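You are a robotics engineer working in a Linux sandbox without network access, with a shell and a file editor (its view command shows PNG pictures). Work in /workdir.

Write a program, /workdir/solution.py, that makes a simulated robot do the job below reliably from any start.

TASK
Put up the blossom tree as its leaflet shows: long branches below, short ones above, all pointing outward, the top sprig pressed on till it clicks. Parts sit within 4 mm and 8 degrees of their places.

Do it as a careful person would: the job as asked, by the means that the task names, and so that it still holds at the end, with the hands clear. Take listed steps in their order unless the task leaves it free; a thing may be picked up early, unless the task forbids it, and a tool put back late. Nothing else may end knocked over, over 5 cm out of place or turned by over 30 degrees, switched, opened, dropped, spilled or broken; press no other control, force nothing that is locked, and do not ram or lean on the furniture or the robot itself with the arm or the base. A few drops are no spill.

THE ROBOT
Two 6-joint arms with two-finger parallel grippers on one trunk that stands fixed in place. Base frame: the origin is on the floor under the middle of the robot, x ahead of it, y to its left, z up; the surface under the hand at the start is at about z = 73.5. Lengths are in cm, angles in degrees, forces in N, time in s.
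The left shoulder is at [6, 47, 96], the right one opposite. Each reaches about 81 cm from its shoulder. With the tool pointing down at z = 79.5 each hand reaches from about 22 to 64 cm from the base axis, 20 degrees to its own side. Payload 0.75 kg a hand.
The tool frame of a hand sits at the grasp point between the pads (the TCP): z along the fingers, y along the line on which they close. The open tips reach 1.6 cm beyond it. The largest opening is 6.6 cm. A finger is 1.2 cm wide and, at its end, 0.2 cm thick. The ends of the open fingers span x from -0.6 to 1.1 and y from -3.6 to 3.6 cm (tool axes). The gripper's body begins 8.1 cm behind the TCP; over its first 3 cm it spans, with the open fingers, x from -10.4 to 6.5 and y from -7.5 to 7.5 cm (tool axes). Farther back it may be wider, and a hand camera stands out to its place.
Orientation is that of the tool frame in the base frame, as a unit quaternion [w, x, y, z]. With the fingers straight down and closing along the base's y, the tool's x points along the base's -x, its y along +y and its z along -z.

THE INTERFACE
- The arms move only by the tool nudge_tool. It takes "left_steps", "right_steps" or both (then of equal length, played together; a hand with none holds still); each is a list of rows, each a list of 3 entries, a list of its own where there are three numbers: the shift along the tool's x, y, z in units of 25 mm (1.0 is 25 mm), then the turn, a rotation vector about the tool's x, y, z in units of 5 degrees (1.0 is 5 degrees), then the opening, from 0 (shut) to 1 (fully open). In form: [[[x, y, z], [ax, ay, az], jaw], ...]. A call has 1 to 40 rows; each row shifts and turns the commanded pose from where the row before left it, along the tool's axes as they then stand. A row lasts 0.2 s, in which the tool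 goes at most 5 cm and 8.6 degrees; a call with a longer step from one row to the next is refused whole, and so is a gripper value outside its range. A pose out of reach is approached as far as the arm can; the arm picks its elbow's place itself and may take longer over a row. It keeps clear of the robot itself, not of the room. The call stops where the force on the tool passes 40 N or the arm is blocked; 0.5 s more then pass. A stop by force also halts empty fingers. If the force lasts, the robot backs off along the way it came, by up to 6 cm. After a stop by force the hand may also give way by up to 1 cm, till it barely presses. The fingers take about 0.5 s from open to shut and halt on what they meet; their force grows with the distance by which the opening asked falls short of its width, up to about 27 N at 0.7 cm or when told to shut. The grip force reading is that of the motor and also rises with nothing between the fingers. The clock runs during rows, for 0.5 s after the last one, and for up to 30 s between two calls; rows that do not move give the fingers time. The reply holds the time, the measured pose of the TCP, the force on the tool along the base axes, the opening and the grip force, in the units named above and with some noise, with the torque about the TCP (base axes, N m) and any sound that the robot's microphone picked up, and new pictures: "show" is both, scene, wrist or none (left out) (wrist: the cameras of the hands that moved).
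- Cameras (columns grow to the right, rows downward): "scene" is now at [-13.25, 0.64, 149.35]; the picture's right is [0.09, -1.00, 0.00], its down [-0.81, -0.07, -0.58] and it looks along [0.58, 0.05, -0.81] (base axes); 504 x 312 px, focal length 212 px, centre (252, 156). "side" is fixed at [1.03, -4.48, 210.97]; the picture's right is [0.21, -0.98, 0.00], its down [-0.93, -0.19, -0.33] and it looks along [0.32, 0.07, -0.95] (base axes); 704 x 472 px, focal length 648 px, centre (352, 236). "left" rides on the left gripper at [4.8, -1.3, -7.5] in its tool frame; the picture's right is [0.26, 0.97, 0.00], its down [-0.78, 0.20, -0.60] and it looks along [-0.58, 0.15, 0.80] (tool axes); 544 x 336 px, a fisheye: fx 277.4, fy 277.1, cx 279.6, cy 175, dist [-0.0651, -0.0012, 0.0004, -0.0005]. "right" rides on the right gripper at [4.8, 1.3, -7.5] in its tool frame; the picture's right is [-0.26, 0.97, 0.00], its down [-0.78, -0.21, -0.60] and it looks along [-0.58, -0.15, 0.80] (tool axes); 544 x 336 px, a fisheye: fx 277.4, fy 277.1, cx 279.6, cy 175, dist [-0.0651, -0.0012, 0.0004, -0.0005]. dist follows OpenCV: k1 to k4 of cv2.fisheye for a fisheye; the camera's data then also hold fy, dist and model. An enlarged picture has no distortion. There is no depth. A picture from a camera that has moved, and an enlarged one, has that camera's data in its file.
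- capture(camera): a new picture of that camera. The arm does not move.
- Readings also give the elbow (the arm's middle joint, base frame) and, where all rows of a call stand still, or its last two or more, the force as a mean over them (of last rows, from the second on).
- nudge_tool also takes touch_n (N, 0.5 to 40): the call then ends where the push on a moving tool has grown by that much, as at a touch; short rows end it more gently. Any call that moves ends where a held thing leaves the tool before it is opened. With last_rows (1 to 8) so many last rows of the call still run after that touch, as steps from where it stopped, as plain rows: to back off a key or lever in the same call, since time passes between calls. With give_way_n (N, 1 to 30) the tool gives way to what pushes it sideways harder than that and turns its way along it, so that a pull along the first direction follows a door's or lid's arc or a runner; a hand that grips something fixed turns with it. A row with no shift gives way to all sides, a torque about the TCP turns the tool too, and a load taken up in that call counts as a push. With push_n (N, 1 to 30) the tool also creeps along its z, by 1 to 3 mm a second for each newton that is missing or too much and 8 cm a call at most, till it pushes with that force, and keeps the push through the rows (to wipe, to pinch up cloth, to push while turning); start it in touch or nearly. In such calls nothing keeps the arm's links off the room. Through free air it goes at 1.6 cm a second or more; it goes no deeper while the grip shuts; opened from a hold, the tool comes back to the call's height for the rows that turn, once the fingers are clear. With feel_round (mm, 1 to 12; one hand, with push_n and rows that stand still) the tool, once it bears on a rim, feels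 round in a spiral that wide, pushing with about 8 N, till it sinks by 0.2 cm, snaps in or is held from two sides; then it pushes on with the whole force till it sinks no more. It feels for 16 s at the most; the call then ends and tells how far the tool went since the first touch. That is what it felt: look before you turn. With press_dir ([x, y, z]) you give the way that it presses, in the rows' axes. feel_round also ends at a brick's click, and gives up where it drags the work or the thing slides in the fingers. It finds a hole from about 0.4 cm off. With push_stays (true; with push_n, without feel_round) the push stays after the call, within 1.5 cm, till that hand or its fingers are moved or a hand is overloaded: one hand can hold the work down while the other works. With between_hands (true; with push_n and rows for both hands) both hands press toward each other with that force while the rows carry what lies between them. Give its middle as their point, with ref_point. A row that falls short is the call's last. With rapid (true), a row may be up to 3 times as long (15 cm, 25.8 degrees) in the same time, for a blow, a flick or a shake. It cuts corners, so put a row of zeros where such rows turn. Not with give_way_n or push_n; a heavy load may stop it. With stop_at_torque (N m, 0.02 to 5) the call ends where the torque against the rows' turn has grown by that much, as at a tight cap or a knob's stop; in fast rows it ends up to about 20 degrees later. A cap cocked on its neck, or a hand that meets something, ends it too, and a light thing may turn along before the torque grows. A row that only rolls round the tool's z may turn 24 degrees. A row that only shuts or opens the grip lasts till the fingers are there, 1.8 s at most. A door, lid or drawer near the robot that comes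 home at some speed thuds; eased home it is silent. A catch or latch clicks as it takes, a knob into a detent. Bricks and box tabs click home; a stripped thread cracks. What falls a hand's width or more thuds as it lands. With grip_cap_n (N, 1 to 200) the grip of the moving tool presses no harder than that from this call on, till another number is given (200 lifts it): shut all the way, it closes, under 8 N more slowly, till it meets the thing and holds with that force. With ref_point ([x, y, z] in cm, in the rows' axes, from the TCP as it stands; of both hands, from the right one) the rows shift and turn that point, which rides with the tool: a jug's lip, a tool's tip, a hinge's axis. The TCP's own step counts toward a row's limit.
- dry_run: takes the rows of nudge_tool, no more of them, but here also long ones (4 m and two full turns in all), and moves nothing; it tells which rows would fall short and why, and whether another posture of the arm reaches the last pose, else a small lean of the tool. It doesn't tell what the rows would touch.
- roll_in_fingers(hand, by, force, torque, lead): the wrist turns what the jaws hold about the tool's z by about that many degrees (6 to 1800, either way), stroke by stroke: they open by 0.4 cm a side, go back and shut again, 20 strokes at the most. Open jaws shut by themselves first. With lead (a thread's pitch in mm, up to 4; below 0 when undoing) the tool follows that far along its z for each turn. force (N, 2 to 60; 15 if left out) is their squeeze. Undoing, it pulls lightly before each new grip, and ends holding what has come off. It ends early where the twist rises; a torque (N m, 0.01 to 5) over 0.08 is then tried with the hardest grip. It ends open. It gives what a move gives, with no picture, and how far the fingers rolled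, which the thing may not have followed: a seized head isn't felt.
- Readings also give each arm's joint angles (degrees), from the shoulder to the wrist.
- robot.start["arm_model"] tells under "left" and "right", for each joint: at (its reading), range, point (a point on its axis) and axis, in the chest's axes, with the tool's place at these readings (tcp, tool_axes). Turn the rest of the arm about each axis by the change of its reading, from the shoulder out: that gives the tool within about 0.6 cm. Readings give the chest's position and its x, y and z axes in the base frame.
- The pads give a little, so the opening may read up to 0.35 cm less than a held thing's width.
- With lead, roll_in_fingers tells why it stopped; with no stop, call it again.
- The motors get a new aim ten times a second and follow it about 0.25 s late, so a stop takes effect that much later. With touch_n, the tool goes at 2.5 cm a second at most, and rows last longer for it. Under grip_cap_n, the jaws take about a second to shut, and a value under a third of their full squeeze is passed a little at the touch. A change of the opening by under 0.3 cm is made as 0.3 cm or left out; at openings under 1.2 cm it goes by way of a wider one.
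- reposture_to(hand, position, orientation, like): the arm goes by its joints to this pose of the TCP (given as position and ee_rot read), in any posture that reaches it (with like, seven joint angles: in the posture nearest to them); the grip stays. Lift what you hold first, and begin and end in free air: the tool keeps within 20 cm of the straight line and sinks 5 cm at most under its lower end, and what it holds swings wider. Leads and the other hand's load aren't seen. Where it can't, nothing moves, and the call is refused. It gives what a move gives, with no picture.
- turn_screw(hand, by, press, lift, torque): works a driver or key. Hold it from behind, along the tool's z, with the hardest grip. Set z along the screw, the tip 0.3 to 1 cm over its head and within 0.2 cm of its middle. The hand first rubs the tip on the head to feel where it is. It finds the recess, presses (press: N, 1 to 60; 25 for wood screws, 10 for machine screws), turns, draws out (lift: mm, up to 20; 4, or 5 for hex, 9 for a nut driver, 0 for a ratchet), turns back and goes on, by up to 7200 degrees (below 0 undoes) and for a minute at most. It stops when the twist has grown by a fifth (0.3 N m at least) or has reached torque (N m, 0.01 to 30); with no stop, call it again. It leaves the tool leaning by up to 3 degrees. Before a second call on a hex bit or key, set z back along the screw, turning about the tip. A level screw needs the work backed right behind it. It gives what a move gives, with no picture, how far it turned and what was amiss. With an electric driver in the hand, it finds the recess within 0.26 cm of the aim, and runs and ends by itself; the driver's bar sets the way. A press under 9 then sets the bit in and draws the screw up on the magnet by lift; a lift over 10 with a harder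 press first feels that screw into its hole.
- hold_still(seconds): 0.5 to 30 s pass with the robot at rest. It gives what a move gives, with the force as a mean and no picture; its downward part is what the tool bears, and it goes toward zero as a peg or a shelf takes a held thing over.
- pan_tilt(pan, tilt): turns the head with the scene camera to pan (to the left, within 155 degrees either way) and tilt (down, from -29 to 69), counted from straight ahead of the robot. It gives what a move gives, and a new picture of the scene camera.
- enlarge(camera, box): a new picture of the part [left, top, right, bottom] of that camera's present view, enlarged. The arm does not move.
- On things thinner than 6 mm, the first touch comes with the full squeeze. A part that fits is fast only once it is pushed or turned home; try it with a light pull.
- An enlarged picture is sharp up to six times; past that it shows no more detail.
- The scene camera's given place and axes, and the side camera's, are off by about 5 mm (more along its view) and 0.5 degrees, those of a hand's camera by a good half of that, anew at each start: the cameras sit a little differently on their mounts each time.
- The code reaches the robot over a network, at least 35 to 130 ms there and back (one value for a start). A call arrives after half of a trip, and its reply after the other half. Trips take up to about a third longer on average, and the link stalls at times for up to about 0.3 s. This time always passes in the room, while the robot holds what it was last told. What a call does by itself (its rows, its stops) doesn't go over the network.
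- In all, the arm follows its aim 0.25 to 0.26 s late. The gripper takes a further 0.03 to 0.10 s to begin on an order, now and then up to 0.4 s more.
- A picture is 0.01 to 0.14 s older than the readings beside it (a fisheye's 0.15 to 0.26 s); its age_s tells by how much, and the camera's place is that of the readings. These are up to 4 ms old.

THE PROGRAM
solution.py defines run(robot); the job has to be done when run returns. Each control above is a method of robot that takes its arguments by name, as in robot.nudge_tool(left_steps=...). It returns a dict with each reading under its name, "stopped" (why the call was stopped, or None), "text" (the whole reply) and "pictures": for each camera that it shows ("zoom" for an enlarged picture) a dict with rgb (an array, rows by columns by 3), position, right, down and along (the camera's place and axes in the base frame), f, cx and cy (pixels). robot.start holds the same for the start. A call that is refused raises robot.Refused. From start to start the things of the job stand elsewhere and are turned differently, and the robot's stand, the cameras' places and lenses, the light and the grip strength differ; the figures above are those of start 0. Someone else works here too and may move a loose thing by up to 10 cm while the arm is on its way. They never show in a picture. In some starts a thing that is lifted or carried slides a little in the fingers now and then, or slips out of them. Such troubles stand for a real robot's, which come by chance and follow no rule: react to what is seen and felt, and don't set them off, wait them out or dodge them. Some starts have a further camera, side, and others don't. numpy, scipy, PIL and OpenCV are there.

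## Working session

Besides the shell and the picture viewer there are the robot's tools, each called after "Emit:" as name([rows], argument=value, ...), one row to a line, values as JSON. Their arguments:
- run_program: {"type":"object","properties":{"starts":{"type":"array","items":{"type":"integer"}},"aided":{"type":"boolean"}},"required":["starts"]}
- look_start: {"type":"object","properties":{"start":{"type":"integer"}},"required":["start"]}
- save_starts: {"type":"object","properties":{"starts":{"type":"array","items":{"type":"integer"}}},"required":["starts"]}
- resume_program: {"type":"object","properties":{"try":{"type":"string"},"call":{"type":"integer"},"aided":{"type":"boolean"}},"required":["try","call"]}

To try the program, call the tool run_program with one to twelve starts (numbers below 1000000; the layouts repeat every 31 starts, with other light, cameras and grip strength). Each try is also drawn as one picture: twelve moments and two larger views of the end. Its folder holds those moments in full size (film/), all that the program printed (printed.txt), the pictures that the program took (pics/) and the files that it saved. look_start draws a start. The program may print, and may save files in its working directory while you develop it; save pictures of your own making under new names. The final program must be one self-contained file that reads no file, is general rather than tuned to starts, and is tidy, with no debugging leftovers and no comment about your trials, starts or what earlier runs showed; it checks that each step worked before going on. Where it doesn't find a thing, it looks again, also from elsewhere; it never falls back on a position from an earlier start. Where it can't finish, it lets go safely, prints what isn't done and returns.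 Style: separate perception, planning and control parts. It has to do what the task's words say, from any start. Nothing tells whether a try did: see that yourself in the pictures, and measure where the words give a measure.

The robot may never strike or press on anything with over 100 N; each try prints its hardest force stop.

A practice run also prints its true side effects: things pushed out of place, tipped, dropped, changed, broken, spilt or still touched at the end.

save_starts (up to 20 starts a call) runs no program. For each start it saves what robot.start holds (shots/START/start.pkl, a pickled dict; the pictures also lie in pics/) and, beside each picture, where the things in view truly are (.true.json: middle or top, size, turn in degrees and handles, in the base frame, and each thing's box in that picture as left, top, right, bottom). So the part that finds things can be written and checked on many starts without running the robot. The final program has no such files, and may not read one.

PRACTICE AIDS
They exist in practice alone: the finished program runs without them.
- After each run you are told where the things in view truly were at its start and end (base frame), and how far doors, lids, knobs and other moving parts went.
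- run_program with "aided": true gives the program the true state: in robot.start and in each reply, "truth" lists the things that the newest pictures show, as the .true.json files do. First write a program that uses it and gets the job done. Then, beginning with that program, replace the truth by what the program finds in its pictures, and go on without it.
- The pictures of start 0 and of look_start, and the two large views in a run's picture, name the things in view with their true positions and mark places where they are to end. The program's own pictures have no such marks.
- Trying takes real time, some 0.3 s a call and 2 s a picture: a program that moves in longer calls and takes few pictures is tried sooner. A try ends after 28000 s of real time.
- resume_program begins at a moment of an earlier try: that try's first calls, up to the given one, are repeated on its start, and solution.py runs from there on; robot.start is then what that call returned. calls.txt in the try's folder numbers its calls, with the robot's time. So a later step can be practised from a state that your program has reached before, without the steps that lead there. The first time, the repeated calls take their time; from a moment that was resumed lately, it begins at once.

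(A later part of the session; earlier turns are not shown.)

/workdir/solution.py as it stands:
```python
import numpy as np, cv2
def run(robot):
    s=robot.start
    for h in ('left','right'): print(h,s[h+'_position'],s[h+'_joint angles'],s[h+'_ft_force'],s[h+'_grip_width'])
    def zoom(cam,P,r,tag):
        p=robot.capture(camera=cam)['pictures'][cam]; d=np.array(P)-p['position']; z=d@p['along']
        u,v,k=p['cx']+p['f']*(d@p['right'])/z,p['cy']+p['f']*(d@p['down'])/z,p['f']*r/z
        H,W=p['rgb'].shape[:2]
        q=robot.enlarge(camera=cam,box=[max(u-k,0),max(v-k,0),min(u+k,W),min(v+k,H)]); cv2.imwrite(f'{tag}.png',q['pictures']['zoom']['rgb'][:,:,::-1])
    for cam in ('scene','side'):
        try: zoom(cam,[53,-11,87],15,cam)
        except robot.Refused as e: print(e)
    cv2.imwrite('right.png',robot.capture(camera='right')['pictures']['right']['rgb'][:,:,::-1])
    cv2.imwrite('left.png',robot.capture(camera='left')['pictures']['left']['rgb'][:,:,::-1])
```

```bash
cd /workdir && ls && wc -l src/*.py && md5sum solution.py backup/solution_051.py && ls runs | tail -30
```

```text
backup
dev
log.txt
pics
runs
shots
solution.py
src
start0
   114 src/a_math.py
    68 src/b_arm.py
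   120 src/c_shapes.py
   138 src/d_models.py
    87 src/e_kit.py
   254 src/f_vision.py
   290 src/g_world.py
   132 src/h_motion.py
   112 src/i_grasps.py
   327 src/j_eyes.py
   171 src/k_control.py
   399 src/l_plan.py
   390 src/m_skills.py
   246 src/n_job.py
  2848 total
53bc5c206712dd943825e8972bb7af01  solution.py
b3b54912b0e398612df194c8e29fb4bf  backup/solution_051.py
049_start78
049_start79
050_start115
050_start190
050_start191
050_start198
050_start202
050_start50
050_start80
050_start85
050_start87
050_start88
050_start89
050_start92
051_start311
051_start314
051_start317
051_start320
051_start323
051_start326
051_start329
051_start331
051_start332
051_start335
051_start338
051_start340
052_start340
053_start340
054_start340
055_start340
```

```bash
cd /workdir && cp backup/solution_051.py solution.py && cat src/m_skills.py
```

```text
from l_plan import *

PARKED = {hand: inverse(hand, frame([30, 46 * SIDE[hand], 110], [0.2, 0, -1], [-1, 0, 0]))[0] for hand in HANDS}
IN_HAND, SLID = spread(0.1, 1.5), spread([0.6, 0.6, 0.05], [0.3, 0.3, 3])
PRESS_FORCES = (5, 9, 13, 17, 21, 25, 29)


def grip_force(model, grasp):
    """Blossoms, and the sprig's thin cap, are held lightly."""
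    return LIGHT_GRIP if grasp.rough or model is SPRIG else FULL_GRIP


class Moves:
    """Moves the arms through the room, and the hands' cameras to where they see."""

    def __init__(self, robot):
        self.room = Room()
        self.robot = Link(robot, self.room)
        self.arms = {hand: Arm(self.robot, self.room, hand) for hand in HANDS}
        self.eyes, self.planner = Eyes(self.robot, self.room), Planner(self.room)

    def reach(self, hand, opening=0.0):
        room, load, bounds = self.room, self.room.load(hand), None
        span, A = room.belief.span(("joints", hand)), np.zeros((6, len(room.belief.cov)))
        A[:, span] = jacobian(hand, room.posture(hand), room.tool(hand)[:3, 3])
        margin = np.clip(2 * room.belief.doubt(A)[0] - 1.5, 0, 3)
        if load:
            middle, edge = apply(room.belief.value[load], [load.model.shape.middle]), room.place(room.board)[0, 3] - BOARD_HALF[0]
            load, bounds = carry(room.belief.value[load], load.model.shape.balls), lambda T: apply(T, middle)[..., 0, 0] - edge + SAFE_GAP
        return Reach(hand, room.obstacles(hand), max(opening, room.openings[hand]), load, bounds, margin)

    def in_the_way(self, hand, postures):
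        """Whether the other arm stands too near to these postures."""
        room, load = self.room, self.room.load(hand)
        load = load and carry(room.belief.value[load], load.model.shape.balls)
        return Reach(hand, room.limbs([OTHER[hand]]), FULL_OPENING, load).gap(np.array(postures), 5.0).min() < 3

    def route(self, hand, q, opening=0.0):
        arm = self.arms[hand]
        if arm.adrift:
            arm.anchor()
        return self.reach(hand, opening).route(arm.q, q)

    def run(self, hand, path, rest=1):
        """Follow a route; an arm that stalls on the way, as it may with a straight wrist, sets out anew."""
        arm, loaded, goal = self.arms[hand], self.room.load(hand), path[-1]
        for _ in range(3):
            arm.follow(path, 0.7 if loaded else 1.0, rest, corners=True)
            self.room.belief.loosen(("joints", hand), np.full(6, np.radians(0.05) * min(travel(path[0], goal) / 30, 1)))
            if self.emptied(hand):
                raise Setback(f"the {loaded.model.name} has slipped out of the {hand} hand")
            if apart(arm.tool, forward(hand, goal))[0] < 2 and np.abs(arm.q - goal).max() < 0.3:
                return
            arm.adrift = True
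            if abs(arm.q[4]) > 0.1 or not (path := self.route(hand, goal, arm.asked)):
                break
        raise Setback(f"the {hand} arm did not get where it was sent")

    def emptied(self, hand):
        return self.room.load(hand) and self.room.openings[hand] < 0.25

    def go(self, hand, q, opening=0.0, also=()):
        """Bring an arm to a posture; the other one is parked first if it stands in the way of it, or of the postures to come."""
        idle = not self.room.load(OTHER[hand])
        path = None if idle and self.in_the_way(hand, [q, *also]) else self.route(hand, q, opening)
        if path is None and idle:
            self.park(OTHER[hand])
            path = self.route(hand, q, opening)
        if path is None:
            raise Setback(f"the {hand} arm finds no free way")
        self.run(hand, path)

    def park(self, hand):
        if travel(self.arms[hand].q, PARKED[hand]) > 5:
            path = self.route(hand, PARKED[hand])
            if path is None:
                raise Setback(f"the {hand} arm finds no way back")
            self.run(hand, path)

    def swing_aside(self):
        """Raise both hands from where they start, and swing them out of the view."""
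        for hand, arm in self.arms.items():
            arm.anchor()
            raised = nearest_posture(hand, shift(z=max(0, 108 - arm.tool[2, 3])) @ arm.tool, arm.q)
            arm.follow([arm.q, raised, PARKED[hand]], corners=True)

    def retreat(self, hand):
        """Take a hand straight out of a tight spot: upward with a load, else the way its fingers point."""
        arm, load = self.arms[hand], self.room.load(hand)
        if not load and arm.asked == 0:
            arm.grip(self.room.openings[hand] + PLAY)
        reach = self.reach(hand)
        if reach.gap(arm.q) < 0.8:
            goals = [shift(z=LIFT) @ arm.tool, shift(z=LIFT / 2) @ arm.tool @ shift(z=-BACK / 2), arm.tool @ shift(z=-BACK)]
            paths = [line(hand, arm.q, goal) for goal in goals]
            gains = [reach.gap(path[1:]).mean() - 9 * (not in_range(path[-1], 2)) for path in paths] + np.eye(3)[0 if load else 2] * 0.3
            if gains.max() > reach.gap(arm.q):
                arm.follow(paths[gains.argmax()], free=False)

    def face(self, hand, points, used, **options):
        """Bring a hand's camera to where it sees the points from a new side, which is added to those used."""
        room, arm = self.room, self.arms[hand]
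        reach = self.reach(hand, FULL_OPENING)
        for q in reach.viewpoints(arm.q, points, room.obstacles(hand), used, **options):
            path = self.route(hand, q, FULL_OPENING)
            if path:
                arm.asked = FULL_OPENING if reach.gap(arm.q) > 1 else arm.asked
                self.run(hand, path, rest=2)
                used.append(unit(self.eyes.eye(hand)[:3, 3] - points.mean(0)))
                return True
        return False

    def marks(self, body):
        return apply(self.room.place(body), LANDMARKS[body.model.name])

    def shoot(self, cameras, centre, radius):
        return [view for camera in cameras for view in self.eyes.shoot(camera, centre, radius)]

    def picture(self, cameras, body):
        shape = body.model.shape
        return self.shoot(cameras, self.room.middle(body), 0.5 * (shape.high - shape.low).max() + 2.5)


class Skills(Moves):
    """Picks parts up, passes them from hand to hand, lays them down, and sets them in."""

    def come_up(self, hand, body, grasp, q):
        """Go to a posture a little way off a thing, and come up to it under the camera's eye."""
        room, arm, pads = self.room, self.arms[hand], apply(inv(grasp.tool), grasp.point)
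        arm.asked = grasp.width + PLAY
        self.go(hand, q, arm.asked, [nearest_posture(hand, room.place(body) @ grasp.tool, q)])
        views = self.picture([hand] + [body.hand] * bool(body.hand), body)
        if not self.eyes.track(views, {body: spread(0.2, 1.5)}) and max(self.eyes.presence(views, body, paint) for paint in (None, "bloom")) < 0.5:
            raise Setback(f"the {body.model.name} is not where it was")
        goal = room.place(body) @ grasp.tool
        far, angle = apart(arm.tool, goal @ shift(z=-BACK), pads)
        if far > 1.5 or angle > 12:
            raise Setback(f"the {body.model.name} has moved")
        arm.slide(goal @ shift(z=-2.4))
        arm.settle(goal @ shift(z=-2.4), -goal[:3, 2], pads, 0.2)
        arm.slide(goal, free=False, slack=0.8)

    def poke(self, pick):
        """Push a lying part along with the fingertips; where it really ends has to be seen afterwards."""
        arm, body = self.arms[pick.hand], pick.body
        body.sure = False
        self.come_up(pick.hand, body, pick.grasp, pick.posture)
        arm.slide(pose(p=pick.stroke) @ arm.tool, 0.4, free=False, slack=2.0)
        self.room.belief.put(body, pick.end, spread([2, 2, 0.3], [10, 10, 25]))
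        arm.slide(arm.tool @ shift(z=-BACK), 1.0, free=False, slack=2.0)

    def fetch(self, hand, body, grasp, q, gently=False):
        """Come up to a thing and shut the fingers on it; a gentle grip that keeps ending too wide will do as a rough one."""
        room, arm = self.room, self.arms[hand]
        self.come_up(hand, body, grasp, q)
        held = arm.pinch(LIGHT_GRIP if gently else grip_force(body.model, grasp))
        widest = max(grasp.width, KNOB_WIDTH - 0.2) + 0.25 if gently else grasp.width + 0.6
        if gently and held >= widest and len(self.planner.missed(body)) > 1:
            grasp = grasp._replace(width=held, rough=True)
        if not (0.4 < held if grasp.rough else 0.45 * grasp.width < held < widest):
            self.let_go(hand, grasp)
            raise Setback(f"the fingers missed the {body.model.name}")
        if not body.hand:
            room.belief.value[body] = pose(p=-arm.tool[:3, 1] * apply(inv(arm.tool) @ room.place(body), grasp.point)[1]) @ room.place(body)
        room.belief.hand_to(body, hand, room.joints)
        room.belief.loosen(body, spread(0.3, 8) if grasp.rough else spread(0.15, 4), grasp.point)
        body.grasp, body.failures = grasp, 0

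    def let_go(self, hand, grasp):
        arm = self.arms[hand]
        if body := self.room.load(hand):
            self.room.belief.hand_to(body, None, self.room.joints)
        arm.grip(grasp.width + PLAY)
        arm.slide(arm.tool @ shift(z=-BACK), 1.0, free=False, slack=2.0)

    def squeeze(self, body):
        self.arms[body.hand].grip(0, grip_force(body.model, body.grasp))

    def draw_out(self, body):
        """Ease a lightly held peg out of its hole; held off its axis it would wedge, so then it is rocked on the way."""
        room, hand, name = self.room, body.hand, body.model.name
        arm, start, axis = self.arms[hand], room.place(body), unit(np.cross(UP, body.grasp.point)) * (norm(body.grasp.point[:2]) > 0.5)
        sway = 0.25 * norm(axis) * unit((arm.tool[:3, 3] - SHOULDER[hand]) * [1, 1, 0])
        try:
            for heights in np.linspace(0, DEPTH[name] + 1.4, 121 if axis.any() else 11)[1:].reshape(5, -1):
                phases = 2 * np.pi * np.linspace(0, 1, len(heights) + 1)[1:]
                rocked = [moved(np.eye(4), np.r_[height * UP, axis * np.radians(2 + 3 * np.sin(2 * phase))], TIPS[name] + UP)
                          for height, phase in zip(heights, phases)]
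                tools = [pose(p=sway * np.sin(3 * phase)) @ start @ T @ inv(room.belief.value[body]) for T, phase in zip(rocked, phases)]
                arm.glide(along(hand, arm.q, tools), tools[-1], 1.3, free=False)
            self.squeeze(body)
            self.measure(body)
            if room.plugged(body):
                raise Setback(f"the {name} sticks in its hole")
        except Setback:
            if room.plugged(body):
                arm.relax()
                body.sure = False
                self.let_go(hand, body.grasp)
            raise

    def pick_up(self, pick):
        arm, body, plugged = self.arms[pick.hand], pick.body, self.room.plugged(pick.body)
        self.planner.misses.append((self.room.middle(body), pick.grasp.site))
        body.sure = False
        self.fetch(pick.hand, body, pick.grasp, pick.posture, gently=plugged)
        if plugged:
            self.draw_out(body)
        else:
            arm.slide(shift(z=LIFT) @ arm.tool, 0.8, rest=2, free=False, slack=1.5)
            self.measure(body)
        self.planner.misses.pop()

    def measure(self, body):
        """Learn how a part lies in the hand: with that hand's camera, and with the other's if that is not enough."""
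        hand, used = body.hand, []
        for attempt in range(4):
            if self.emptied(hand):
                break
            helped = attempt > 0 and self.face(OTHER[hand], self.marks(body), used, rise=(0, 80))
            if attempt > 0 and not helped:
                self.go(hand, self.planner.waiting_place(body))
            body.sure = self.eyes.track(self.picture([OTHER[hand]] * helped + [hand, "scene"], body), {body: IN_HAND})
            if body.sure:
                return
        raise Setback(f"the {body.model.name} can't be made out in the hand")

    def hand_over(self, body, grasp, offered, poised):
        giver, taker, given = body.hand, OTHER[body.hand], body.grasp
        self.go(giver, offered)
        self.fetch(taker, body, grasp, nearest_posture(taker, self.room.place(body) @ grasp.tool @ shift(z=-BACK), poised))
        body.sure = False
        self.let_go(giver, given)
        if not self.eyes.track(self.picture([giver, taker, "scene"], body), {body: 2 * IN_HAND}):
            self.measure(body)
        body.sure = True

    def lay_down(self, body):
        room, hand = self.room, body.hand
        self.go(hand, self.planner.resting_place(body))
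        self.eyes.track(self.picture([hand, "scene"], body), {body: IN_HAND})
        arm, fingers = self.arms[hand], carry(room.tool(hand), gripper(body.grasp.width + PLAY).balls)
        drop = min(room.floor_gap(body.model, room.place(body)[None])[0], (fingers[:, 2] - fingers[:, 3]).min() - BOARD_TOP)
        arm.slide(shift(z=-drop) @ arm.tool, free=False, slack=LIFT)
        body.sure = False
        self.let_go(hand, body.grasp)

    def slide_tree(self, pick, move):
        """Slide the pot over the board, holding it by the trunk; the soft arm trails, and is led on by as much."""
        room, arm = self.room, self.arms[pick.hand]
        seat, height = inv(room.place(room.pot)) @ room.place(room.trunk), room.place(room.pot)[2, 3]
        self.fetch(pick.hand, room.trunk, pick.grasp, pick.posture)
        try:
            goal = move @ arm.tool
            arm.slide(goal, 0.4, free=False, slack=4.0)
            arm.slide(pose(p=(goal - arm.tool)[:3, 3] * [0.8, 0.8, 0]) @ goal, 0.4, free=False, slack=6.0)
        finally:
            arm.relax()
            self.let_go(pick.hand, pick.grasp)
            pot = room.place(room.trunk) @ inv(seat)
            room.belief.put(room.pot, upright([[*pot[:2, 3], height, yaw_of(pot)]])[0], SLID)
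            room.belief.tie(room.trunk, room.pot, seat, STANDING)
        if not self.eyes.track(self.picture([pick.hand, "scene"], room.trunk), dict.fromkeys([room.trunk, room.pot], STANDING)):
            raise Setback("the tree is not where it was slid to")

    def over(self, body, seat, height):
        """The tool pose that holds a part at that height over its seat."""
        return self.room.place(self.room.host(body.model)) @ seat @ shift(z=height) @ inv(self.room.belief.value[body])

    def offset(self, body, seat):
        """Where a part's tip is, from where it will be once the part is seated."""
        tip = TIPS[body.model.name]
        return apply(inv(self.room.place(self.room.host(body.model)) @ seat) @ self.room.place(body), tip) - tip

    def mouth(self, body, seat):
        return apply(self.room.place(self.room.host(body.model)) @ seat, TIPS[body.model.name]) + DEPTH[body.model.name] * UP

    def compare(self, body, seat):
        """Look at a part and its seat together, with all cameras; True if both were seen."""
        views = self.shoot([*HANDS, "scene"], self.mouth(body, seat) + UP, 10 if body.model is TRUNK else 6.5)
        if body.hand is None:
            return self.eyes.track_in_seat(views, body, seat)
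        return self.eyes.track(views, {body: IN_HAND, self.room.host(body.model): STANDING})

    def attend(self, watcher, body, seat):
        """Move a hand's camera about until a part and its seat are seen together; if they aren't, the arms' offsets are in doubt too."""
        mouth = self.mouth(body, seat)
        points, used = mouth + np.outer([-0.8, 0.2, 1.2, 2.2, 3.2][body.model is TRUNK:], UP), [unit(self.eyes.eye(OTHER[watcher])[:3, 3] - mouth)]
        for _ in range(3):
            self.face(watcher, points, used, distance=(14, 22), rise=(10, 50))
            if self.compare(body, seat):
                return
        for hand in HANDS:
            self.room.belief.loosen(("joints", hand), np.full(6, np.radians(0.5)))
        raise Setback(f"the {body.model.name} and its seat can't be made out together")

    def enter(self, body, seat):
        """From over its seat, lower a part's tip into the mouth; True if it went in."""
        arm, depth = self.arms[body.hand], DEPTH[body.model.name]
        high = self.over(body, seat, depth + 0.7)
        far, angle = apart(arm.tool, high)
        if far > 2.5 or angle > 12:
            raise Setback(f"the {body.model.name} or its seat has moved")
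        arm.slide(high, 0.4, slack=2.0)
        if not self.compare(body, seat):
            self.attend(OTHER[body.hand], body, seat)
        low = self.over(body, seat, depth + 0.3)
        arm.slide(low, 0.4, slack=2.0)
        arm.settle(low, UP, apply(self.room.belief.value[body], TIPS[body.model.name]), 0.07)
        for deep in (0.7, 1.2):
            arm.slide(self.over(body, seat, depth - deep), 0.3, rest=2, free=False, slack=2.0)
            self.compare(body, seat)
            if self.inside(body, seat, 0.3, 0.35) or not self.inside(body, seat, 0.1, 0.2):
                break
        return self.inside(body, seat, 0.3, 0.35)

    def inside(self, body, seat, deep, wide):
        """Whether a part's tip is that deep under the mouth of its seat, and within that distance of its axis."""
        offset = self.offset(body, seat)
        return offset[2] < DEPTH[body.model.name] - deep and norm(offset[:2]) < wide

    def push_home(self, body, seat):
        for height in (-0.15, -0.4, -0.7):
            self.arms[body.hand].slide(self.over(body, seat, height), 0.3, rest=2, free=False, slack=3.0)
            if self.offset(body, seat)[2] < 0.2:
                return
            self.compare(body, seat)

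    def press(self, body, seat):
        """Press the sprig down, harder step by step and keeping it straight, till it clicks."""
        arm, goal, lean = self.arms[body.hand], self.over(body, seat, 0), np.zeros(6)
        tip = self.room.place(body)[:3, 3]
        for force in PRESS_FORCES:
            sunk = -self.offset(body, seat)[2]
            if self.room.clicked or sunk > 0.7:
                break
            if force > LIGHT_GRIP:
                arm.grip(0, 1.2 * force)
            straight = nearest_posture(body.hand, shift(z=-sunk) @ goal, arm.q)
            lean += 0.7 * (straight - arm.q)
            arm.follow([arm.q, straight + lean], rest=3, free=False, force=(tip, -force * UP))
        arm.relax((tip, -2 * UP))

    def fix(self, body, seat):
        """Bring a part that has entered its seat home, let go of it, and see that it sits."""
        room, hand = self.room, body.hand
        try:
            self.push_home(body, seat)
            if body.model is SPRIG and self.inside(body, seat, 0.6, 0.4):
                self.press(body, seat)
        finally:
            if self.inside(body, seat, 0.6, 0.8):
                body.sure, body.failures = False, 0
                self.let_go(hand, body.grasp)
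        if body.hand:
            raise Setback(f"the {body.model.name} does not go down")
        if not self.compare(body, seat):
            self.attend(OTHER[hand], body, seat)
        body.sure = True
        room.book()
        if room.lodging(body):
            raise Setback(f"the {body.model.name} is not home yet")

    def revisit(self, body, watcher):
        """See whether, and how deep, a part sits in the seat where it was last."""
        try:
            self.attend(watcher, body, self.room.lodging(body).seat)
        except Setback:
            body.failures += 1
            if body.failures > 2:
                self.room.forget(body)
            raise
        body.sure = True
        self.room.book()

    def push_in(self, pick):
        """Grip a part that stands out of its seat, and bring it home."""
        seat = self.room.lodging(pick.body).seat
        pick.body.sure = False
        self.fetch(pick.hand, pick.body, pick.grasp, pick.posture)
        self.fix(pick.body, seat)

    def insert(self, body, seat, q):
        """Set a part into its seat, while the other hand's camera looks on."""
        self.go(body.hand, q, also=[nearest_posture(body.hand, self.over(body, seat, 0), q)])
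        self.attend(OTHER[body.hand], body, seat)
        self.room.clicked = False
        if not any(self.enter(body, seat) for _ in range(4)):
            raise Setback(f"the {body.model.name} does not go in")
        self.fix(body, seat)
```

```bash
cd /workdir && cat src/k_control.py
```

```text
import re
from j_eyes import *
from i_grasps import *

# A joint rests off its command by a sag, and by a friction band against its last move; both grow with its load.
SAG, SAG_SLOPE = np.radians([0, -0.12, 0, 0, 0, 0]), np.radians([0, -0.85, -0.95, -5.8, -3.5, 0])
BAND, BAND_SLOPE = np.radians([0.23, 0.18, 0.2, 0.09, 0.07, 0.15]), np.radians([0, 0.37, 0.35, 0.8, 0.7, 0])
CARRIED = np.array([[1.2, 1, 1], [1.2, 1, 1], [0, 1, 1], [0, 0, 1], [0, 0, 1], [0, 0, 1]])
STICK = np.radians([0.1, 0.25, 0.3, 0.45, 0.45, 0.3])
STIFFNESS = np.array([60.0, 250.0, 200.0, 25.0, 40.0, 12.0]) * 100
MOST_EXTRA, OVERTRAVEL = np.radians(1.2), np.radians([2, 2, 5, 2, 2, 2])
FULL_GRIP, LIGHT_GRIP = 200, 12


class Link:
    """The robot's controls; it listens for the sprig's catch, and turns a refusal into a setback."""

    def __init__(self, robot, room):
        self.robot, self.room, self.start = robot, room, robot.start

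    def __getattr__(self, control):
        def call(**arguments):
            try:
                reply = getattr(self.robot, control)(**arguments)
            except self.robot.Refused as refusal:
                raise Setback(f"{control} was refused: {refusal}") from None
            for sound in re.findall(r"snap|pop", " ".join(re.findall(r"^heard.*", reply["text"], re.MULTILINE))):
                self.room.clicked = sound == "snap"
            return reply
        return call


def lag(hand, q):
    """The sag and the friction band of each joint."""
    T, axes, points = chain(hand, q)
    masses = np.stack([points[2], points[3], apply(T, [-1, 0, -12])])
    load = -(np.cross(axes[:, None], masses - points[:, None])[..., 2] * CARRIED).sum(1) / 100
    return SAG + SAG_SLOPE * load, BAND + BAND_SLOPE * np.abs(load)


class Arm:
    """Drives one arm in joint space, allowing for the sag and friction of its soft joints."""

    def __init__(self, robot, room, hand):
        self.robot, self.room, self.hand = robot, room, hand
        self.take(robot.start)
        self.asked, self.extra, self.aim, self.adrift = FULL_OPENING, np.zeros(6), self.read, True

    def take(self, reply):
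        """Keep a reply's readings; the joint readings are refined by the finer reading of the position."""
        for hand in HANDS:
            q = np.radians(np.delete(reply[hand + "_joint angles"], 2))
            tcp = forward(hand, q)[:3, 3]
            J = jacobian(hand, q, tcp)[:3]
            self.room.joints[hand] = q + J.T @ np.linalg.solve(J @ J.T + 400 * np.eye(3), reply[hand + "_position"] - tcp)
            self.room.openings[hand] = reply[hand + "_grip_width"]

    @property
    def read(self):
        return self.room.joints[self.hand]

    @property
    def q(self):
        return self.room.posture(self.hand)

    @property
    def tool(self):
        return self.room.tool(self.hand)

    def rows(self, aims, pace):
        """Rows of the robot's steps that lead the command through these joint angles."""
        rows, last = [], self.aim
        for aim in aims:
            count = 1 + int(np.abs(aim - last).max() / np.radians(11 * pace))
            while True:
                T = forward(self.hand, np.linspace(last, aim, count + 1))
                step = inv(T[:-1]) @ T[1:]
                turns = np.degrees(rotvec(step[:, :3, :3]))
                excess = max(np.linalg.norm(step[:, :3, 3], axis=1).max() / 4.0, np.linalg.norm(turns, axis=1).max() / 8.4) / pace
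                if excess <= 1:
                    break
                count = max(count + 1, int(count * excess))
            rows += [[(s[:3, 3] / 2.5).tolist(), (w / 5).tolist(), self.asked / FULL_OPENING] for s, w in zip(step, turns)]
            last = aim
        return rows

    def command(self, aims, pace=1.0, rest=0, **options):
        rows = self.rows(list(aims) + [aims[-1]] * rest, pace)
        for first in range(0, len(rows), 40):
            self.adrift, adrift = True, self.adrift
            reply = self.robot.nudge_tool(**{self.hand + "_steps": rows[first:first + 40]}, **options)
            self.take(reply)
            if reply["stopped"]:
                self.aim, self.extra = self.read + lag(self.hand, self.read)[0], np.zeros(6)
                raise Setback(f"the {self.hand} arm stopped: {reply['stopped']}")
            self.adrift = adrift
        self.aim = np.array(aims[-1])

    def learn(self, extra, gain):
        """Correct the model of the joints' lag; too large a correction means that the command has drifted."""
        self.extra = np.clip(self.extra + gain * np.clip(extra - self.extra, -MOST_EXTRA, MOST_EXTRA), -MOST_EXTRA, MOST_EXTRA)
        self.adrift = self.adrift or np.abs(extra).max() > 1.5 * MOST_EXTRA

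    def follow(self, path, pace=1.0, rest=1, corners=False, free=True, force=None):
        """Go through joint waypoints, the first being where the arm is; a force (point, vector) is led in on the way."""
        path, before = np.array(path) - self.room.belief.value["joints", self.hand], self.read
        count, self.extra = len(path) - 1, self.extra * (not corners)
        ahead = path[np.minimum(np.arange(count) + (1 if corners else 3), count)] - path[:-1]
        ahead[-1] = path[-1] - path[max(count - (1 if corners else 3), 0)]
        sense = np.clip(ahead / np.radians(0.06), -1, 1)
        sag, band = np.swapaxes([lag(self.hand, q) for q in path[1:]], 0, 1)
        aims = path[1:] + sag + sense * band + self.extra
        if force is not None:
            aims += np.linspace(0, 1, count + 1)[1:, None] * (force[1] @ jacobian(self.hand, self.q, force[0])[:3]) / STIFFNESS
        self.command(np.repeat(aims, 2, 0)[:-1] if corners else aims, pace, rest)
        if free:
            sag, band = lag(self.hand, self.read)
            sliding = (self.read - before) * np.trunc(sense[-1]) > np.radians(0.08)
            self.learn(np.where(sliding, self.aim - self.read - sag - sense[-1] * band, self.extra), 0.4 if corners else 0.7)

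    def glide(self, path, goal, slack, **options):
        """Go through close joint waypoints that lead to a goal; the tool has to end within `slack` of it."""
        path = np.clip(path, np.minimum(JOINT_LOW - OVERTRAVEL, self.q), np.maximum(JOINT_HIGH + OVERTRAVEL, self.q))
        if apart(forward(self.hand, path[-1]), goal)[0] > 0.3 * slack or np.abs(np.diff(path, axis=0)).max() > 0.3:
            raise Setback(f"the {self.hand} arm can't reach that far")
        self.follow(path, **options)
        if apart(self.tool, goal)[0] > slack:
            raise Setback(f"the {self.hand} hand was held up on its way")

    def slide(self, goal, step=0.6, slack=1.0, **options):
        """Move the tool in a straight line."""
        self.glide(line(self.hand, self.q, goal, step), goal, slack, **options)

    def relax(self, force=None):
        """Stop pressing or pulling on what the hand holds, but for this force."""
        self.follow([self.q, self.q], rest=2, free=False, force=force)

    def settle(self, goal, away, point, tolerance):
        """Bring a point of the tool to where the goal has it: come up anew from the side `away`, allowing for the last miss."""
        target = nearest_posture(self.hand, goal, self.q)
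        back = nearest_posture(self.hand, pose(p=0.3 * away) @ goal, target) - target
        target = target - self.room.belief.value["joints", self.hand]
        sense, (sag, band) = np.where(back < 0, 1, -1), lag(self.hand, target)
        wind = back - 2.2 * sense * (band + STICK)
        for _ in range(4):
            far, angle = apart(self.tool, goal, point)
            if far < tolerance and angle < 10 * tolerance:
                break
            self.command(target + sag + sense * band + self.extra + np.outer([1, 1, 0.64, 0.32, 0], wind), rest=1)
            self.learn(self.extra + target - self.read, 0.7)

    def grip(self, opening, force=FULL_GRIP, rest=2):
        self.asked = min(opening, FULL_OPENING)
        self.command([self.aim], rest=rest + 5 * (force < FULL_GRIP), grip_cap_n=force)
        return self.room.openings[self.hand]

    def pinch(self, force):
        """Shut the fingers slowly, so that they don't flick the thing away, and only then squeeze; the opening tells what they hold."""
        with suppress(Setback):
            self.grip(0, LIGHT_GRIP)
        return self.grip(0, force)

    def anchor(self):
        """Make the robot's command agree with ours again, where the arm is; only in free air."""
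        self.aim, self.extra = self.read + lag(self.hand, self.read)[0], np.zeros(6)
        T, angles = forward(self.hand, self.aim), np.degrees(self.aim).tolist()
        quaternion = np.roll(Rotation.from_matrix(T[:3, :3]).as_quat(), 1)
        self.adrift = False
        with suppress(Setback):
            self.take(self.robot.reposture_to(hand=self.hand, position=T[:3, 3].tolist(), orientation=quaternion.tolist(),
                                              like=angles[:2] + [0.0] + angles[2:]))
```

```bash
cd /workdir && cat src/n_job.py src/h_motion.py
```

```text
from m_skills import *

MOST_STEPS, MOST_SETBACKS, MOST_SEARCHES, MOST_RECOUNTS = 150, 30, 4, 2
TALLEST = BOARD_TOP + 9.5
MISHAPS = (Setback, ArithmeticError, LookupError, ValueError)  # a fit or a plan that breaks down is a setback too
SEARCH_SPOTS = [(0, 0), (2, -19), (2, 19), (-22, -17), (-22, 17), (-22, 0), (-24, -36), (-24, 36), (0, -38), (0, 38)]


class Impasse(Exception):
    """The job can't be finished."""


class Job(Skills):
    """Keeps the picture of the room up to date, and builds the tree in the leaflet's order."""

    def __init__(self, robot):
        super().__init__(robot)
        self.uncalibrated, self.sightings = list(HANDS), dict.fromkeys(HANDS, 0)
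        self.surveyed, self.searches, self.recounts = False, 0, 0

    def nearer_hand(self, point):
        """The free hand that is best placed to look at a point."""
        return min((hand for hand in HANDS if not self.room.load(hand)), key=lambda hand: norm(point - SHOULDER[hand]))

    def stand_clear(self):
        """Take both hands out of the scene camera's view; one with a load waits over an open spot."""
        room = self.room
        if load := room.held():
            self.squeeze(load)
            load.sure = False
            if self.emptied(load.hand):
                room.belief.hand_to(load, None, room.joints)
                if load is room.trunk or not room.lodging(load):
                    room.forget(load)
        hands = sorted(HANDS, key=lambda hand: bool(room.load(hand)))
        for hand in hands:
            self.retreat(hand)
        for hand in sorted(hands, key=lambda hand: (bool(room.load(hand)), -self.reach(hand).gap(room.posture(hand), 8.0))):
            if room.load(hand):
                self.go(hand, self.planner.waiting_place(room.load(hand)))
            else:
                self.park(hand)

    def update(self, views):
        """Find, in a far view, what isn't known."""
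        room, eyes = self.room, self.eyes
        for body, find in ((room.pot, eyes.find_pot), (room.trunk, eyes.find_trunk)):
            if not room.known(body):
                find(views)
        room.book()
        eyes.find_parts(views)

    def survey(self):
        """Look over the whole table with the scene camera, and check what is known against it."""
        room, eyes = self.room, self.eyes
        eyes.turn_head(*RANDOM.uniform(-4, 4, 2) * ("scene" in eyes.lenses))
        views = [eyes.panorama()]
        eyes.find_board(views[0])
        if not room.known(room.board):
            raise Setback("the board can't be made out")
        for body in (room.pot, room.trunk):
            if room.known(body) and not body.hand:
                before = room.place(body)
                if eyes.track(views, {body: 2 * STANDING}) or eyes.presence(views, body) > -1:
                    body.sure = body.sure and apart(before, room.place(body))[0] < 0.7
                else:
                    room.forget(body)
        self.update(views)
        if room.known(room.trunk):
            eyes.check_tree(views)
        self.surveyed = True

    def calibrate(self):
        """Learn the arms' offsets from views of the trunk and the pot."""
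        room = self.room
        targets = [body for body in (room.trunk, room.trunk, room.trunk, room.pot, room.trunk) if room.known(body)]
        for hand in self.uncalibrated[:] if targets else ():
            used, lost = [], 0
            for body in 2 * targets:
                if self.sightings[hand] < 5 and self.face(hand, self.marks(body), used, distance=(22, 30), above=TALLEST):
                    seen = self.eyes.track(self.picture([hand], body), {body: 0.2 * STANDING})
                    self.sightings[hand], lost = self.sightings[hand] + seen, 0 if seen else lost + 1
                    if lost == 2:
                        raise Setback(f"the {body.model.name} is not where it was")
            if self.sightings[hand] < 3:
                raise Setback(f"the {hand} hand's camera has seen too little")
            self.uncalibrated.remove(hand)
            self.park(hand)

    def inspect(self, body):
        """Take two close views of a loose thing, or of the place where it was."""
        room, centre, used, views = self.room, self.room.middle(body), [], []
        nearer, marks = self.nearer_hand(centre), np.r_[self.marks(body), apply(room.place(body), [body.model.heart] * 2) + 3 * UP]
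        for hand in (nearer, nearer, OTHER[nearer], OTHER[nearer]):
            if len(views) < 2 and self.face(hand, marks, used, distance=(19, 28), above=TALLEST):
                views += self.shoot([hand], centre, 11 if body is room.trunk else 9)
        if body is room.trunk and views:
            if not self.eyes.track(views, {body: spread(0.3, 3)}):
                self.eyes.find_trunk(views)
            body.sure = room.known(body)
        elif len(views) == 2:
            self.eyes.find_parts(views, centre)
        room.book()

    def take_stock(self):
        """Look closely at each loose thing that isn't known for sure; it takes both hands, free and calibrated."""
        room, visited = self.room, []
        while not self.uncalibrated and not room.held():
            bodies = room.loose() + [room.trunk] * (room.known(room.trunk) and not room.planted)
            doubtful = [body for body in bodies if not body.sure and sum(norm(spot - room.middle(body)) < 4 for spot in visited) < 3]
            if not doubtful:
                return
            body = min(doubtful, key=lambda body: room.middle(body)[1])
            visited.append(room.middle(body))
            self.inspect(body)

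    def search(self, kinds):
        """Go over the table with the hands' cameras till these kinds of things are all there."""
        room = self.room
        if self.searches == MOST_SEARCHES:
            raise Impasse("not found: " + ", ".join(model.name for model in kinds))
        self.searches, self.surveyed = self.searches + 1, False
        for x, y in SEARCH_SPOTS:
            centre = apply(room.place(room.board), [x, y, 2])
            hand = self.nearer_hand(centre)
            if self.face(hand, centre + circle(8, 0, 6), [], distance=(32, 42), rise=(50, 89)) and (views := self.shoot([hand], centre, 17)):
                self.update(views)
                self.take_stock()
            if not kinds & room.missing():
                return
        for part in room.loose():
            part.sure = False

    def must_search(self, missing):
        """Missing parts are looked for at once, again when their kind is due, and further once no other of that kind is at hand."""
        due = self.room.due()
        if due not in missing:
            return bool(missing) and not self.searches
        return self.searches < MOST_SEARCHES / 2 or not any(part.sure and part.model is due for part in self.room.loose())

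    def deliver(self, body):
        """Bring a held part a step nearer to its place; one that has no way there is laid down."""
        room, planner = self.room, self.planner
        body.failures += 1
        if body.model is not room.due() or body.failures > 4:
            return self.lay_down(body)
        if not body.sure:
            self.measure(body)
        seats = planner.seats(body.model)
        cost, seat, q = (np.inf, None, None) if body.grasp.rough or on_peg(body.model, body.grasp.point) else planner.best_put(body, seats)
        if cost > HAND_OVER:
            takes = planner.takes(body, planner.outlook(body.model, seats, [body]))
            for k in np.argsort(takes)[:6]:
                grasp = grasps_for(body.model).each[k]
                if takes[k] + 0.5 < min(cost, 2 * DETOUR) and (meeting := planner.meeting(body, grasp)):
                    return self.hand_over(body, grasp, *meeting)
        planner.dead_ends = 0 if np.isfinite(cost) else planner.dead_ends + 1
        return self.lay_down(body) if planner.dead_ends else self.insert(body, seat, q)

    def advance(self):
        """Take the next step."""
        room = self.room
        self.calibrate()
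        self.take_stock()
        missing, lodged = room.missing(), next((body for body in [room.trunk] + room.parts if room.lodging(body)), None)
        if missing & {POT, TRUNK}:
            self.search(missing & {POT, TRUNK})
        elif room.held():
            self.deliver(room.held())
        elif lodged and lodged.sure:
            self.push_in(self.planner.firm_pick(lodged))
        elif lodged:
            self.revisit(lodged, self.nearer_hand(room.middle(lodged)))
        elif self.must_search(missing):
            self.search(missing)
        elif room.due():
            self.take_next()

    def take_next(self):
        room, planner = self.room, self.planner
        pick, aside = planner.next_pick()
        if not pick.body:
            raise Setback(f"no {room.due().name} can be got at")
        if pick.stroke is not None:
            planner.pokes_left, planner.misses, self.surveyed = planner.pokes_left - 1, [], False
            return self.poke(pick)
        if aside and pick.body is room.trunk:
            planner.slides_left, planner.dead_ends = planner.slides_left - 1, 0
            return self.slide_tree(pick, planner.slide.leg)
        self.pick_up(pick)
        if aside:
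            self.lay_down(pick.body)

    def finished(self):
        """Whether the tree stands complete; a part that still lies about casts doubt on those of its kind on the tree."""
        room = self.room
        if room.due() or not room.parts or self.recounts == MOST_RECOUNTS:
            return not room.due()
        self.recounts += 1
        self.take_stock()
        for index in list(room.mounted):
            if any(part.sure and part.model is PLACES[index][0] for part in room.parts):
                room.doubt(index)
        return False

    def work(self):
        """Go on until a fresh look shows the tree standing; after a setback, stand clear and look again."""
        room, setbacks = self.room, 0
        for _ in range(MOST_STEPS):
            try:
                if not (self.surveyed and room.due()):
                    if room.known(room.board):
                        self.stand_clear()
                    self.survey()
                    if self.finished():
                        return
                self.advance()
            except MISHAPS as setback:
                print(f"Setback: {setback}.")
                setbacks, self.surveyed = setbacks + 1, False
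                if setbacks == MOST_SETBACKS:
                    break
        raise Impasse("too many attempts")

    def give_up(self):
        """Lay down what is held, take the hands away, and tell what isn't done."""
        room = self.room
        for hand in HANDS if room.known(room.board) else ():
            with suppress(*MISHAPS):
                if room.load(hand):
                    self.lay_down(room.load(hand))
                self.retreat(hand)
                self.park(hand)
        undone = ["trunk"] * (not room.planted) + [model.name for index, (model, _) in enumerate(PLACES) if index not in room.mounted]
        print("Not mounted:", ", ".join(undone))


def run(robot):
    job = Job(robot)
    try:
        job.swing_aside()
        job.work()
        print("The tree stands, and the sprig has clicked on.")
    except (Impasse, *MISHAPS) as reason:
        print(f"Giving up: {reason}.")
        job.give_up()
from g_world import *

SAFE_GAP = 2.0
LEVERS = np.array([50.0, 45.0, 40.0, 14.0, 20.0, 10.0])


class Setback(Exception):
    """A step did not go as planned; the job goes on from a fresh look."""


def travel(a, b):
    """Rough length, in cm, of the move between two sets of joint angles."""
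    return np.linalg.norm((np.asarray(b) - a) * LEVERS, axis=-1)


class Reach:
    """One arm, with what it carries, among obstacles."""

    def __init__(self, hand, things, opening, load=None, bounds=None, margin=0.0):
        self.hand, self.things, self.bounds = hand, things, bounds
        self.shape = gripper(opening)
        self.balls = self.shape.balls if load is None else np.r_[self.shape.balls, load]
        self.rear = self.balls[(self.balls[:, 2] > -14) & (np.hypot(*self.balls[:, :2].T) > 4.5)]
        self.balls = self.balls + [0, 0, 0, margin]

    def tool_gap(self, T, enough=SAFE_GAP):
        return clearance(self.things, carry(T, self.balls), enough)

    def arm_gap(self, q, enough=SAFE_GAP):
        links, rear = arm_balls(self.hand, q), carry(forward(self.hand, q), self.rear)
        between = np.linalg.norm(links[..., :-1, None, :3] - rear[..., None, :, :3], axis=-1)
        own = (between - links[..., :-1, None, 3] - rear[..., None, :, 3]).min((-1, -2))
        return np.minimum(clearance(self.things, links, enough), own)

    def gap(self, q, enough=SAFE_GAP):
        T = forward(self.hand, q)
        gap = np.minimum(self.tool_gap(T, enough), self.arm_gap(q, enough))
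        return gap if self.bounds is None else np.minimum(gap, self.bounds(T))

    def route(self, start, goal):
        """Joint-space waypoints from start to goal that keep clear of everything."""
        ends = np.array([start, goal])
        floors, widening = self.gap(ends) - 0.1, 0.1

        def free(a, b):
            if (min(abs(a[4]), abs(b[4])) < 0.2 or a[4] * b[4] < 0) and abs(a[3] - b[3]) > 0.2 + 1.6 * abs(a[4] - b[4]):
                return False
            q = np.linspace(a, b, 2 + int(travel(a, b) / 1.5))
            need = np.minimum(SAFE_GAP - 0.01, (floors + widening * travel(q[:, None], ends)).min(1))
            return all((self.gap(q[part]) >= need[part]).all() for part in (slice(2, None, 5), slice(None)) if len(q[part]))

        if free(start, goal):
            return [start, goal]
        raised = [nearest_posture(self.hand, shift(z=up) @ forward(self.hand, q) @ shift(z=-back), q)
                  for up, back in ((6, 4), (0, 8), (14, 6), (10, 14)) for q in ends]
        trees = [[(start, None)], [(goal, None)]]
        for attempt in range(1500):
            side = attempt % 2
            if attempt < len(raised):
                target = raised[attempt]
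            elif attempt < 300:
                centre = raised[RANDOM.integers(len(raised))] if attempt % 3 else np.mean(raised[-2:], 0)
                target = centre + RANDOM.normal(size=6) * RANDOM.choice([3, 8, 16]) / LEVERS
            else:
                side, widening = int(len(trees[1]) < len(trees[0])) if attempt % 4 else RANDOM.integers(2), 0.02
                centre = trees[side][RANDOM.integers(len(trees[side]) // 2, len(trees[side]))][0]
                tried = centre + RANDOM.normal(size=(12, 6)) * RANDOM.choice([1, 2, 4, 8]) / LEVERS
                target = tried[(self.gap(tried, 4.0) - 9 * ~in_range(tried)).argmax()]
            if not in_range(target) or self.gap(target) < min(SAFE_GAP - 0.01, floors[side] + 5 * widening):
                continue
            links = [None, None]
            for s in (side, 1 - side):
                order = np.argsort(travel(np.array([node[0] for node in trees[s]]), target))
                links[s] = next((trees[s][i] for i in order[:2] if free(trees[s][i][0], target)), None)
            if links[0] and links[1]:
                return straighten(lineage(links[0])[::-1] + [target] + lineage(links[1]), free)
            for s in (0, 1):
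                if links[s]:
                    trees[s].append((target, links[s]))
        return None

    def viewpoints(self, now, points, scenery, used=(), distance=(15, 24), rise=(25, 85), above=0.0, count=2500):
        """Postures, best first, from which the hand's camera sees the points from a new side, with the hand above a height."""
        target, mount = points.mean(0), camera_mount(self.hand)
        toward = (spin(2, RANDOM.uniform(-np.pi, np.pi, count)) @ spin(1, np.radians(RANDOM.uniform(*rise, count))))
        C = np.tile(np.eye(4), (count, 1, 1))
        C[:, :3, :3] = (toward @ spin(1, np.pi / 2) @ spin(2, RANDOM.uniform(-np.pi, np.pi, count))
                        @ spin(0, RANDOM.uniform(-0.45, 0.15, count)) @ spin(1, RANDOM.uniform(-0.35, 0.35, count)))
        C[:, :3, 3] = target - toward[..., 0] * RANDOM.uniform(*distance, (count, 1))
        q = inverse(self.hand, C @ inv(mount)).reshape(-1, 6)
        side = np.repeat(-toward[..., 0], 2, 0)
        cost = travel(now, q) / 60 + 0.5 * (np.abs(q[:, 4]) < 0.3)
        for direction in used:
            cost += 3 * np.maximum(0.9 - np.arccos(np.clip(side @ direction, -1, 1)), 0)
        heights = (C @ inv(mount))[:, 2] @ np.c_[self.balls[:, :3], np.ones(len(self.balls))].T - self.balls[:, 3]
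        order = np.flatnonzero(in_range(q) & np.repeat(heights.min(1) > above, 2))
        order, found = order[np.argsort(cost[order])], []
        for part in np.array_split(order, 1 + len(order) // 150):
            found += list(part[self.gap(q[part]) > SAFE_GAP - 0.01]) if len(part) else []
            if len(found) >= 70:
                break
        if not found:
            return []
        T = forward(self.hand, q[found])
        seen = in_sight(scenery, (T @ mount)[:, :3, 3], points) & in_sight([(self.shape, np.eye(4))], mount[:3, 3], apply(inv(T), points))
        return list(q[found][np.argsort(cost[found] - 4 * seen.mean(1))[:4]])


def lineage(node):
    return [] if node is None else [node[0]] + lineage(node[1])


def straighten(path, free):
    for last in range(len(path) - 1, 1, -1):
        if free(path[0], path[last]):
            return [path[0]] + straighten(path[last:], free)
    return path if len(path) < 3 else [path[0]] + straighten(path[1:], free)


def along(hand, q, poses):
    """Joint angles that lead the tool from the posture q through the poses."""
    path = [q]
    for T in poses:
        path.append(nearest_posture(hand, T, path[-1]))


def line(hand, q, goal, step=0.6):
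    """Joint angles along the straight way of the tool from the posture q to the pose goal."""
    T = forward(hand, q)
    far, angle = apart(T, goal)
    return along(hand, q, [blend(T, goal, t) for t in np.linspace(0, 1, 2 + int(max(far / step, angle / 3)))[1:]])
```

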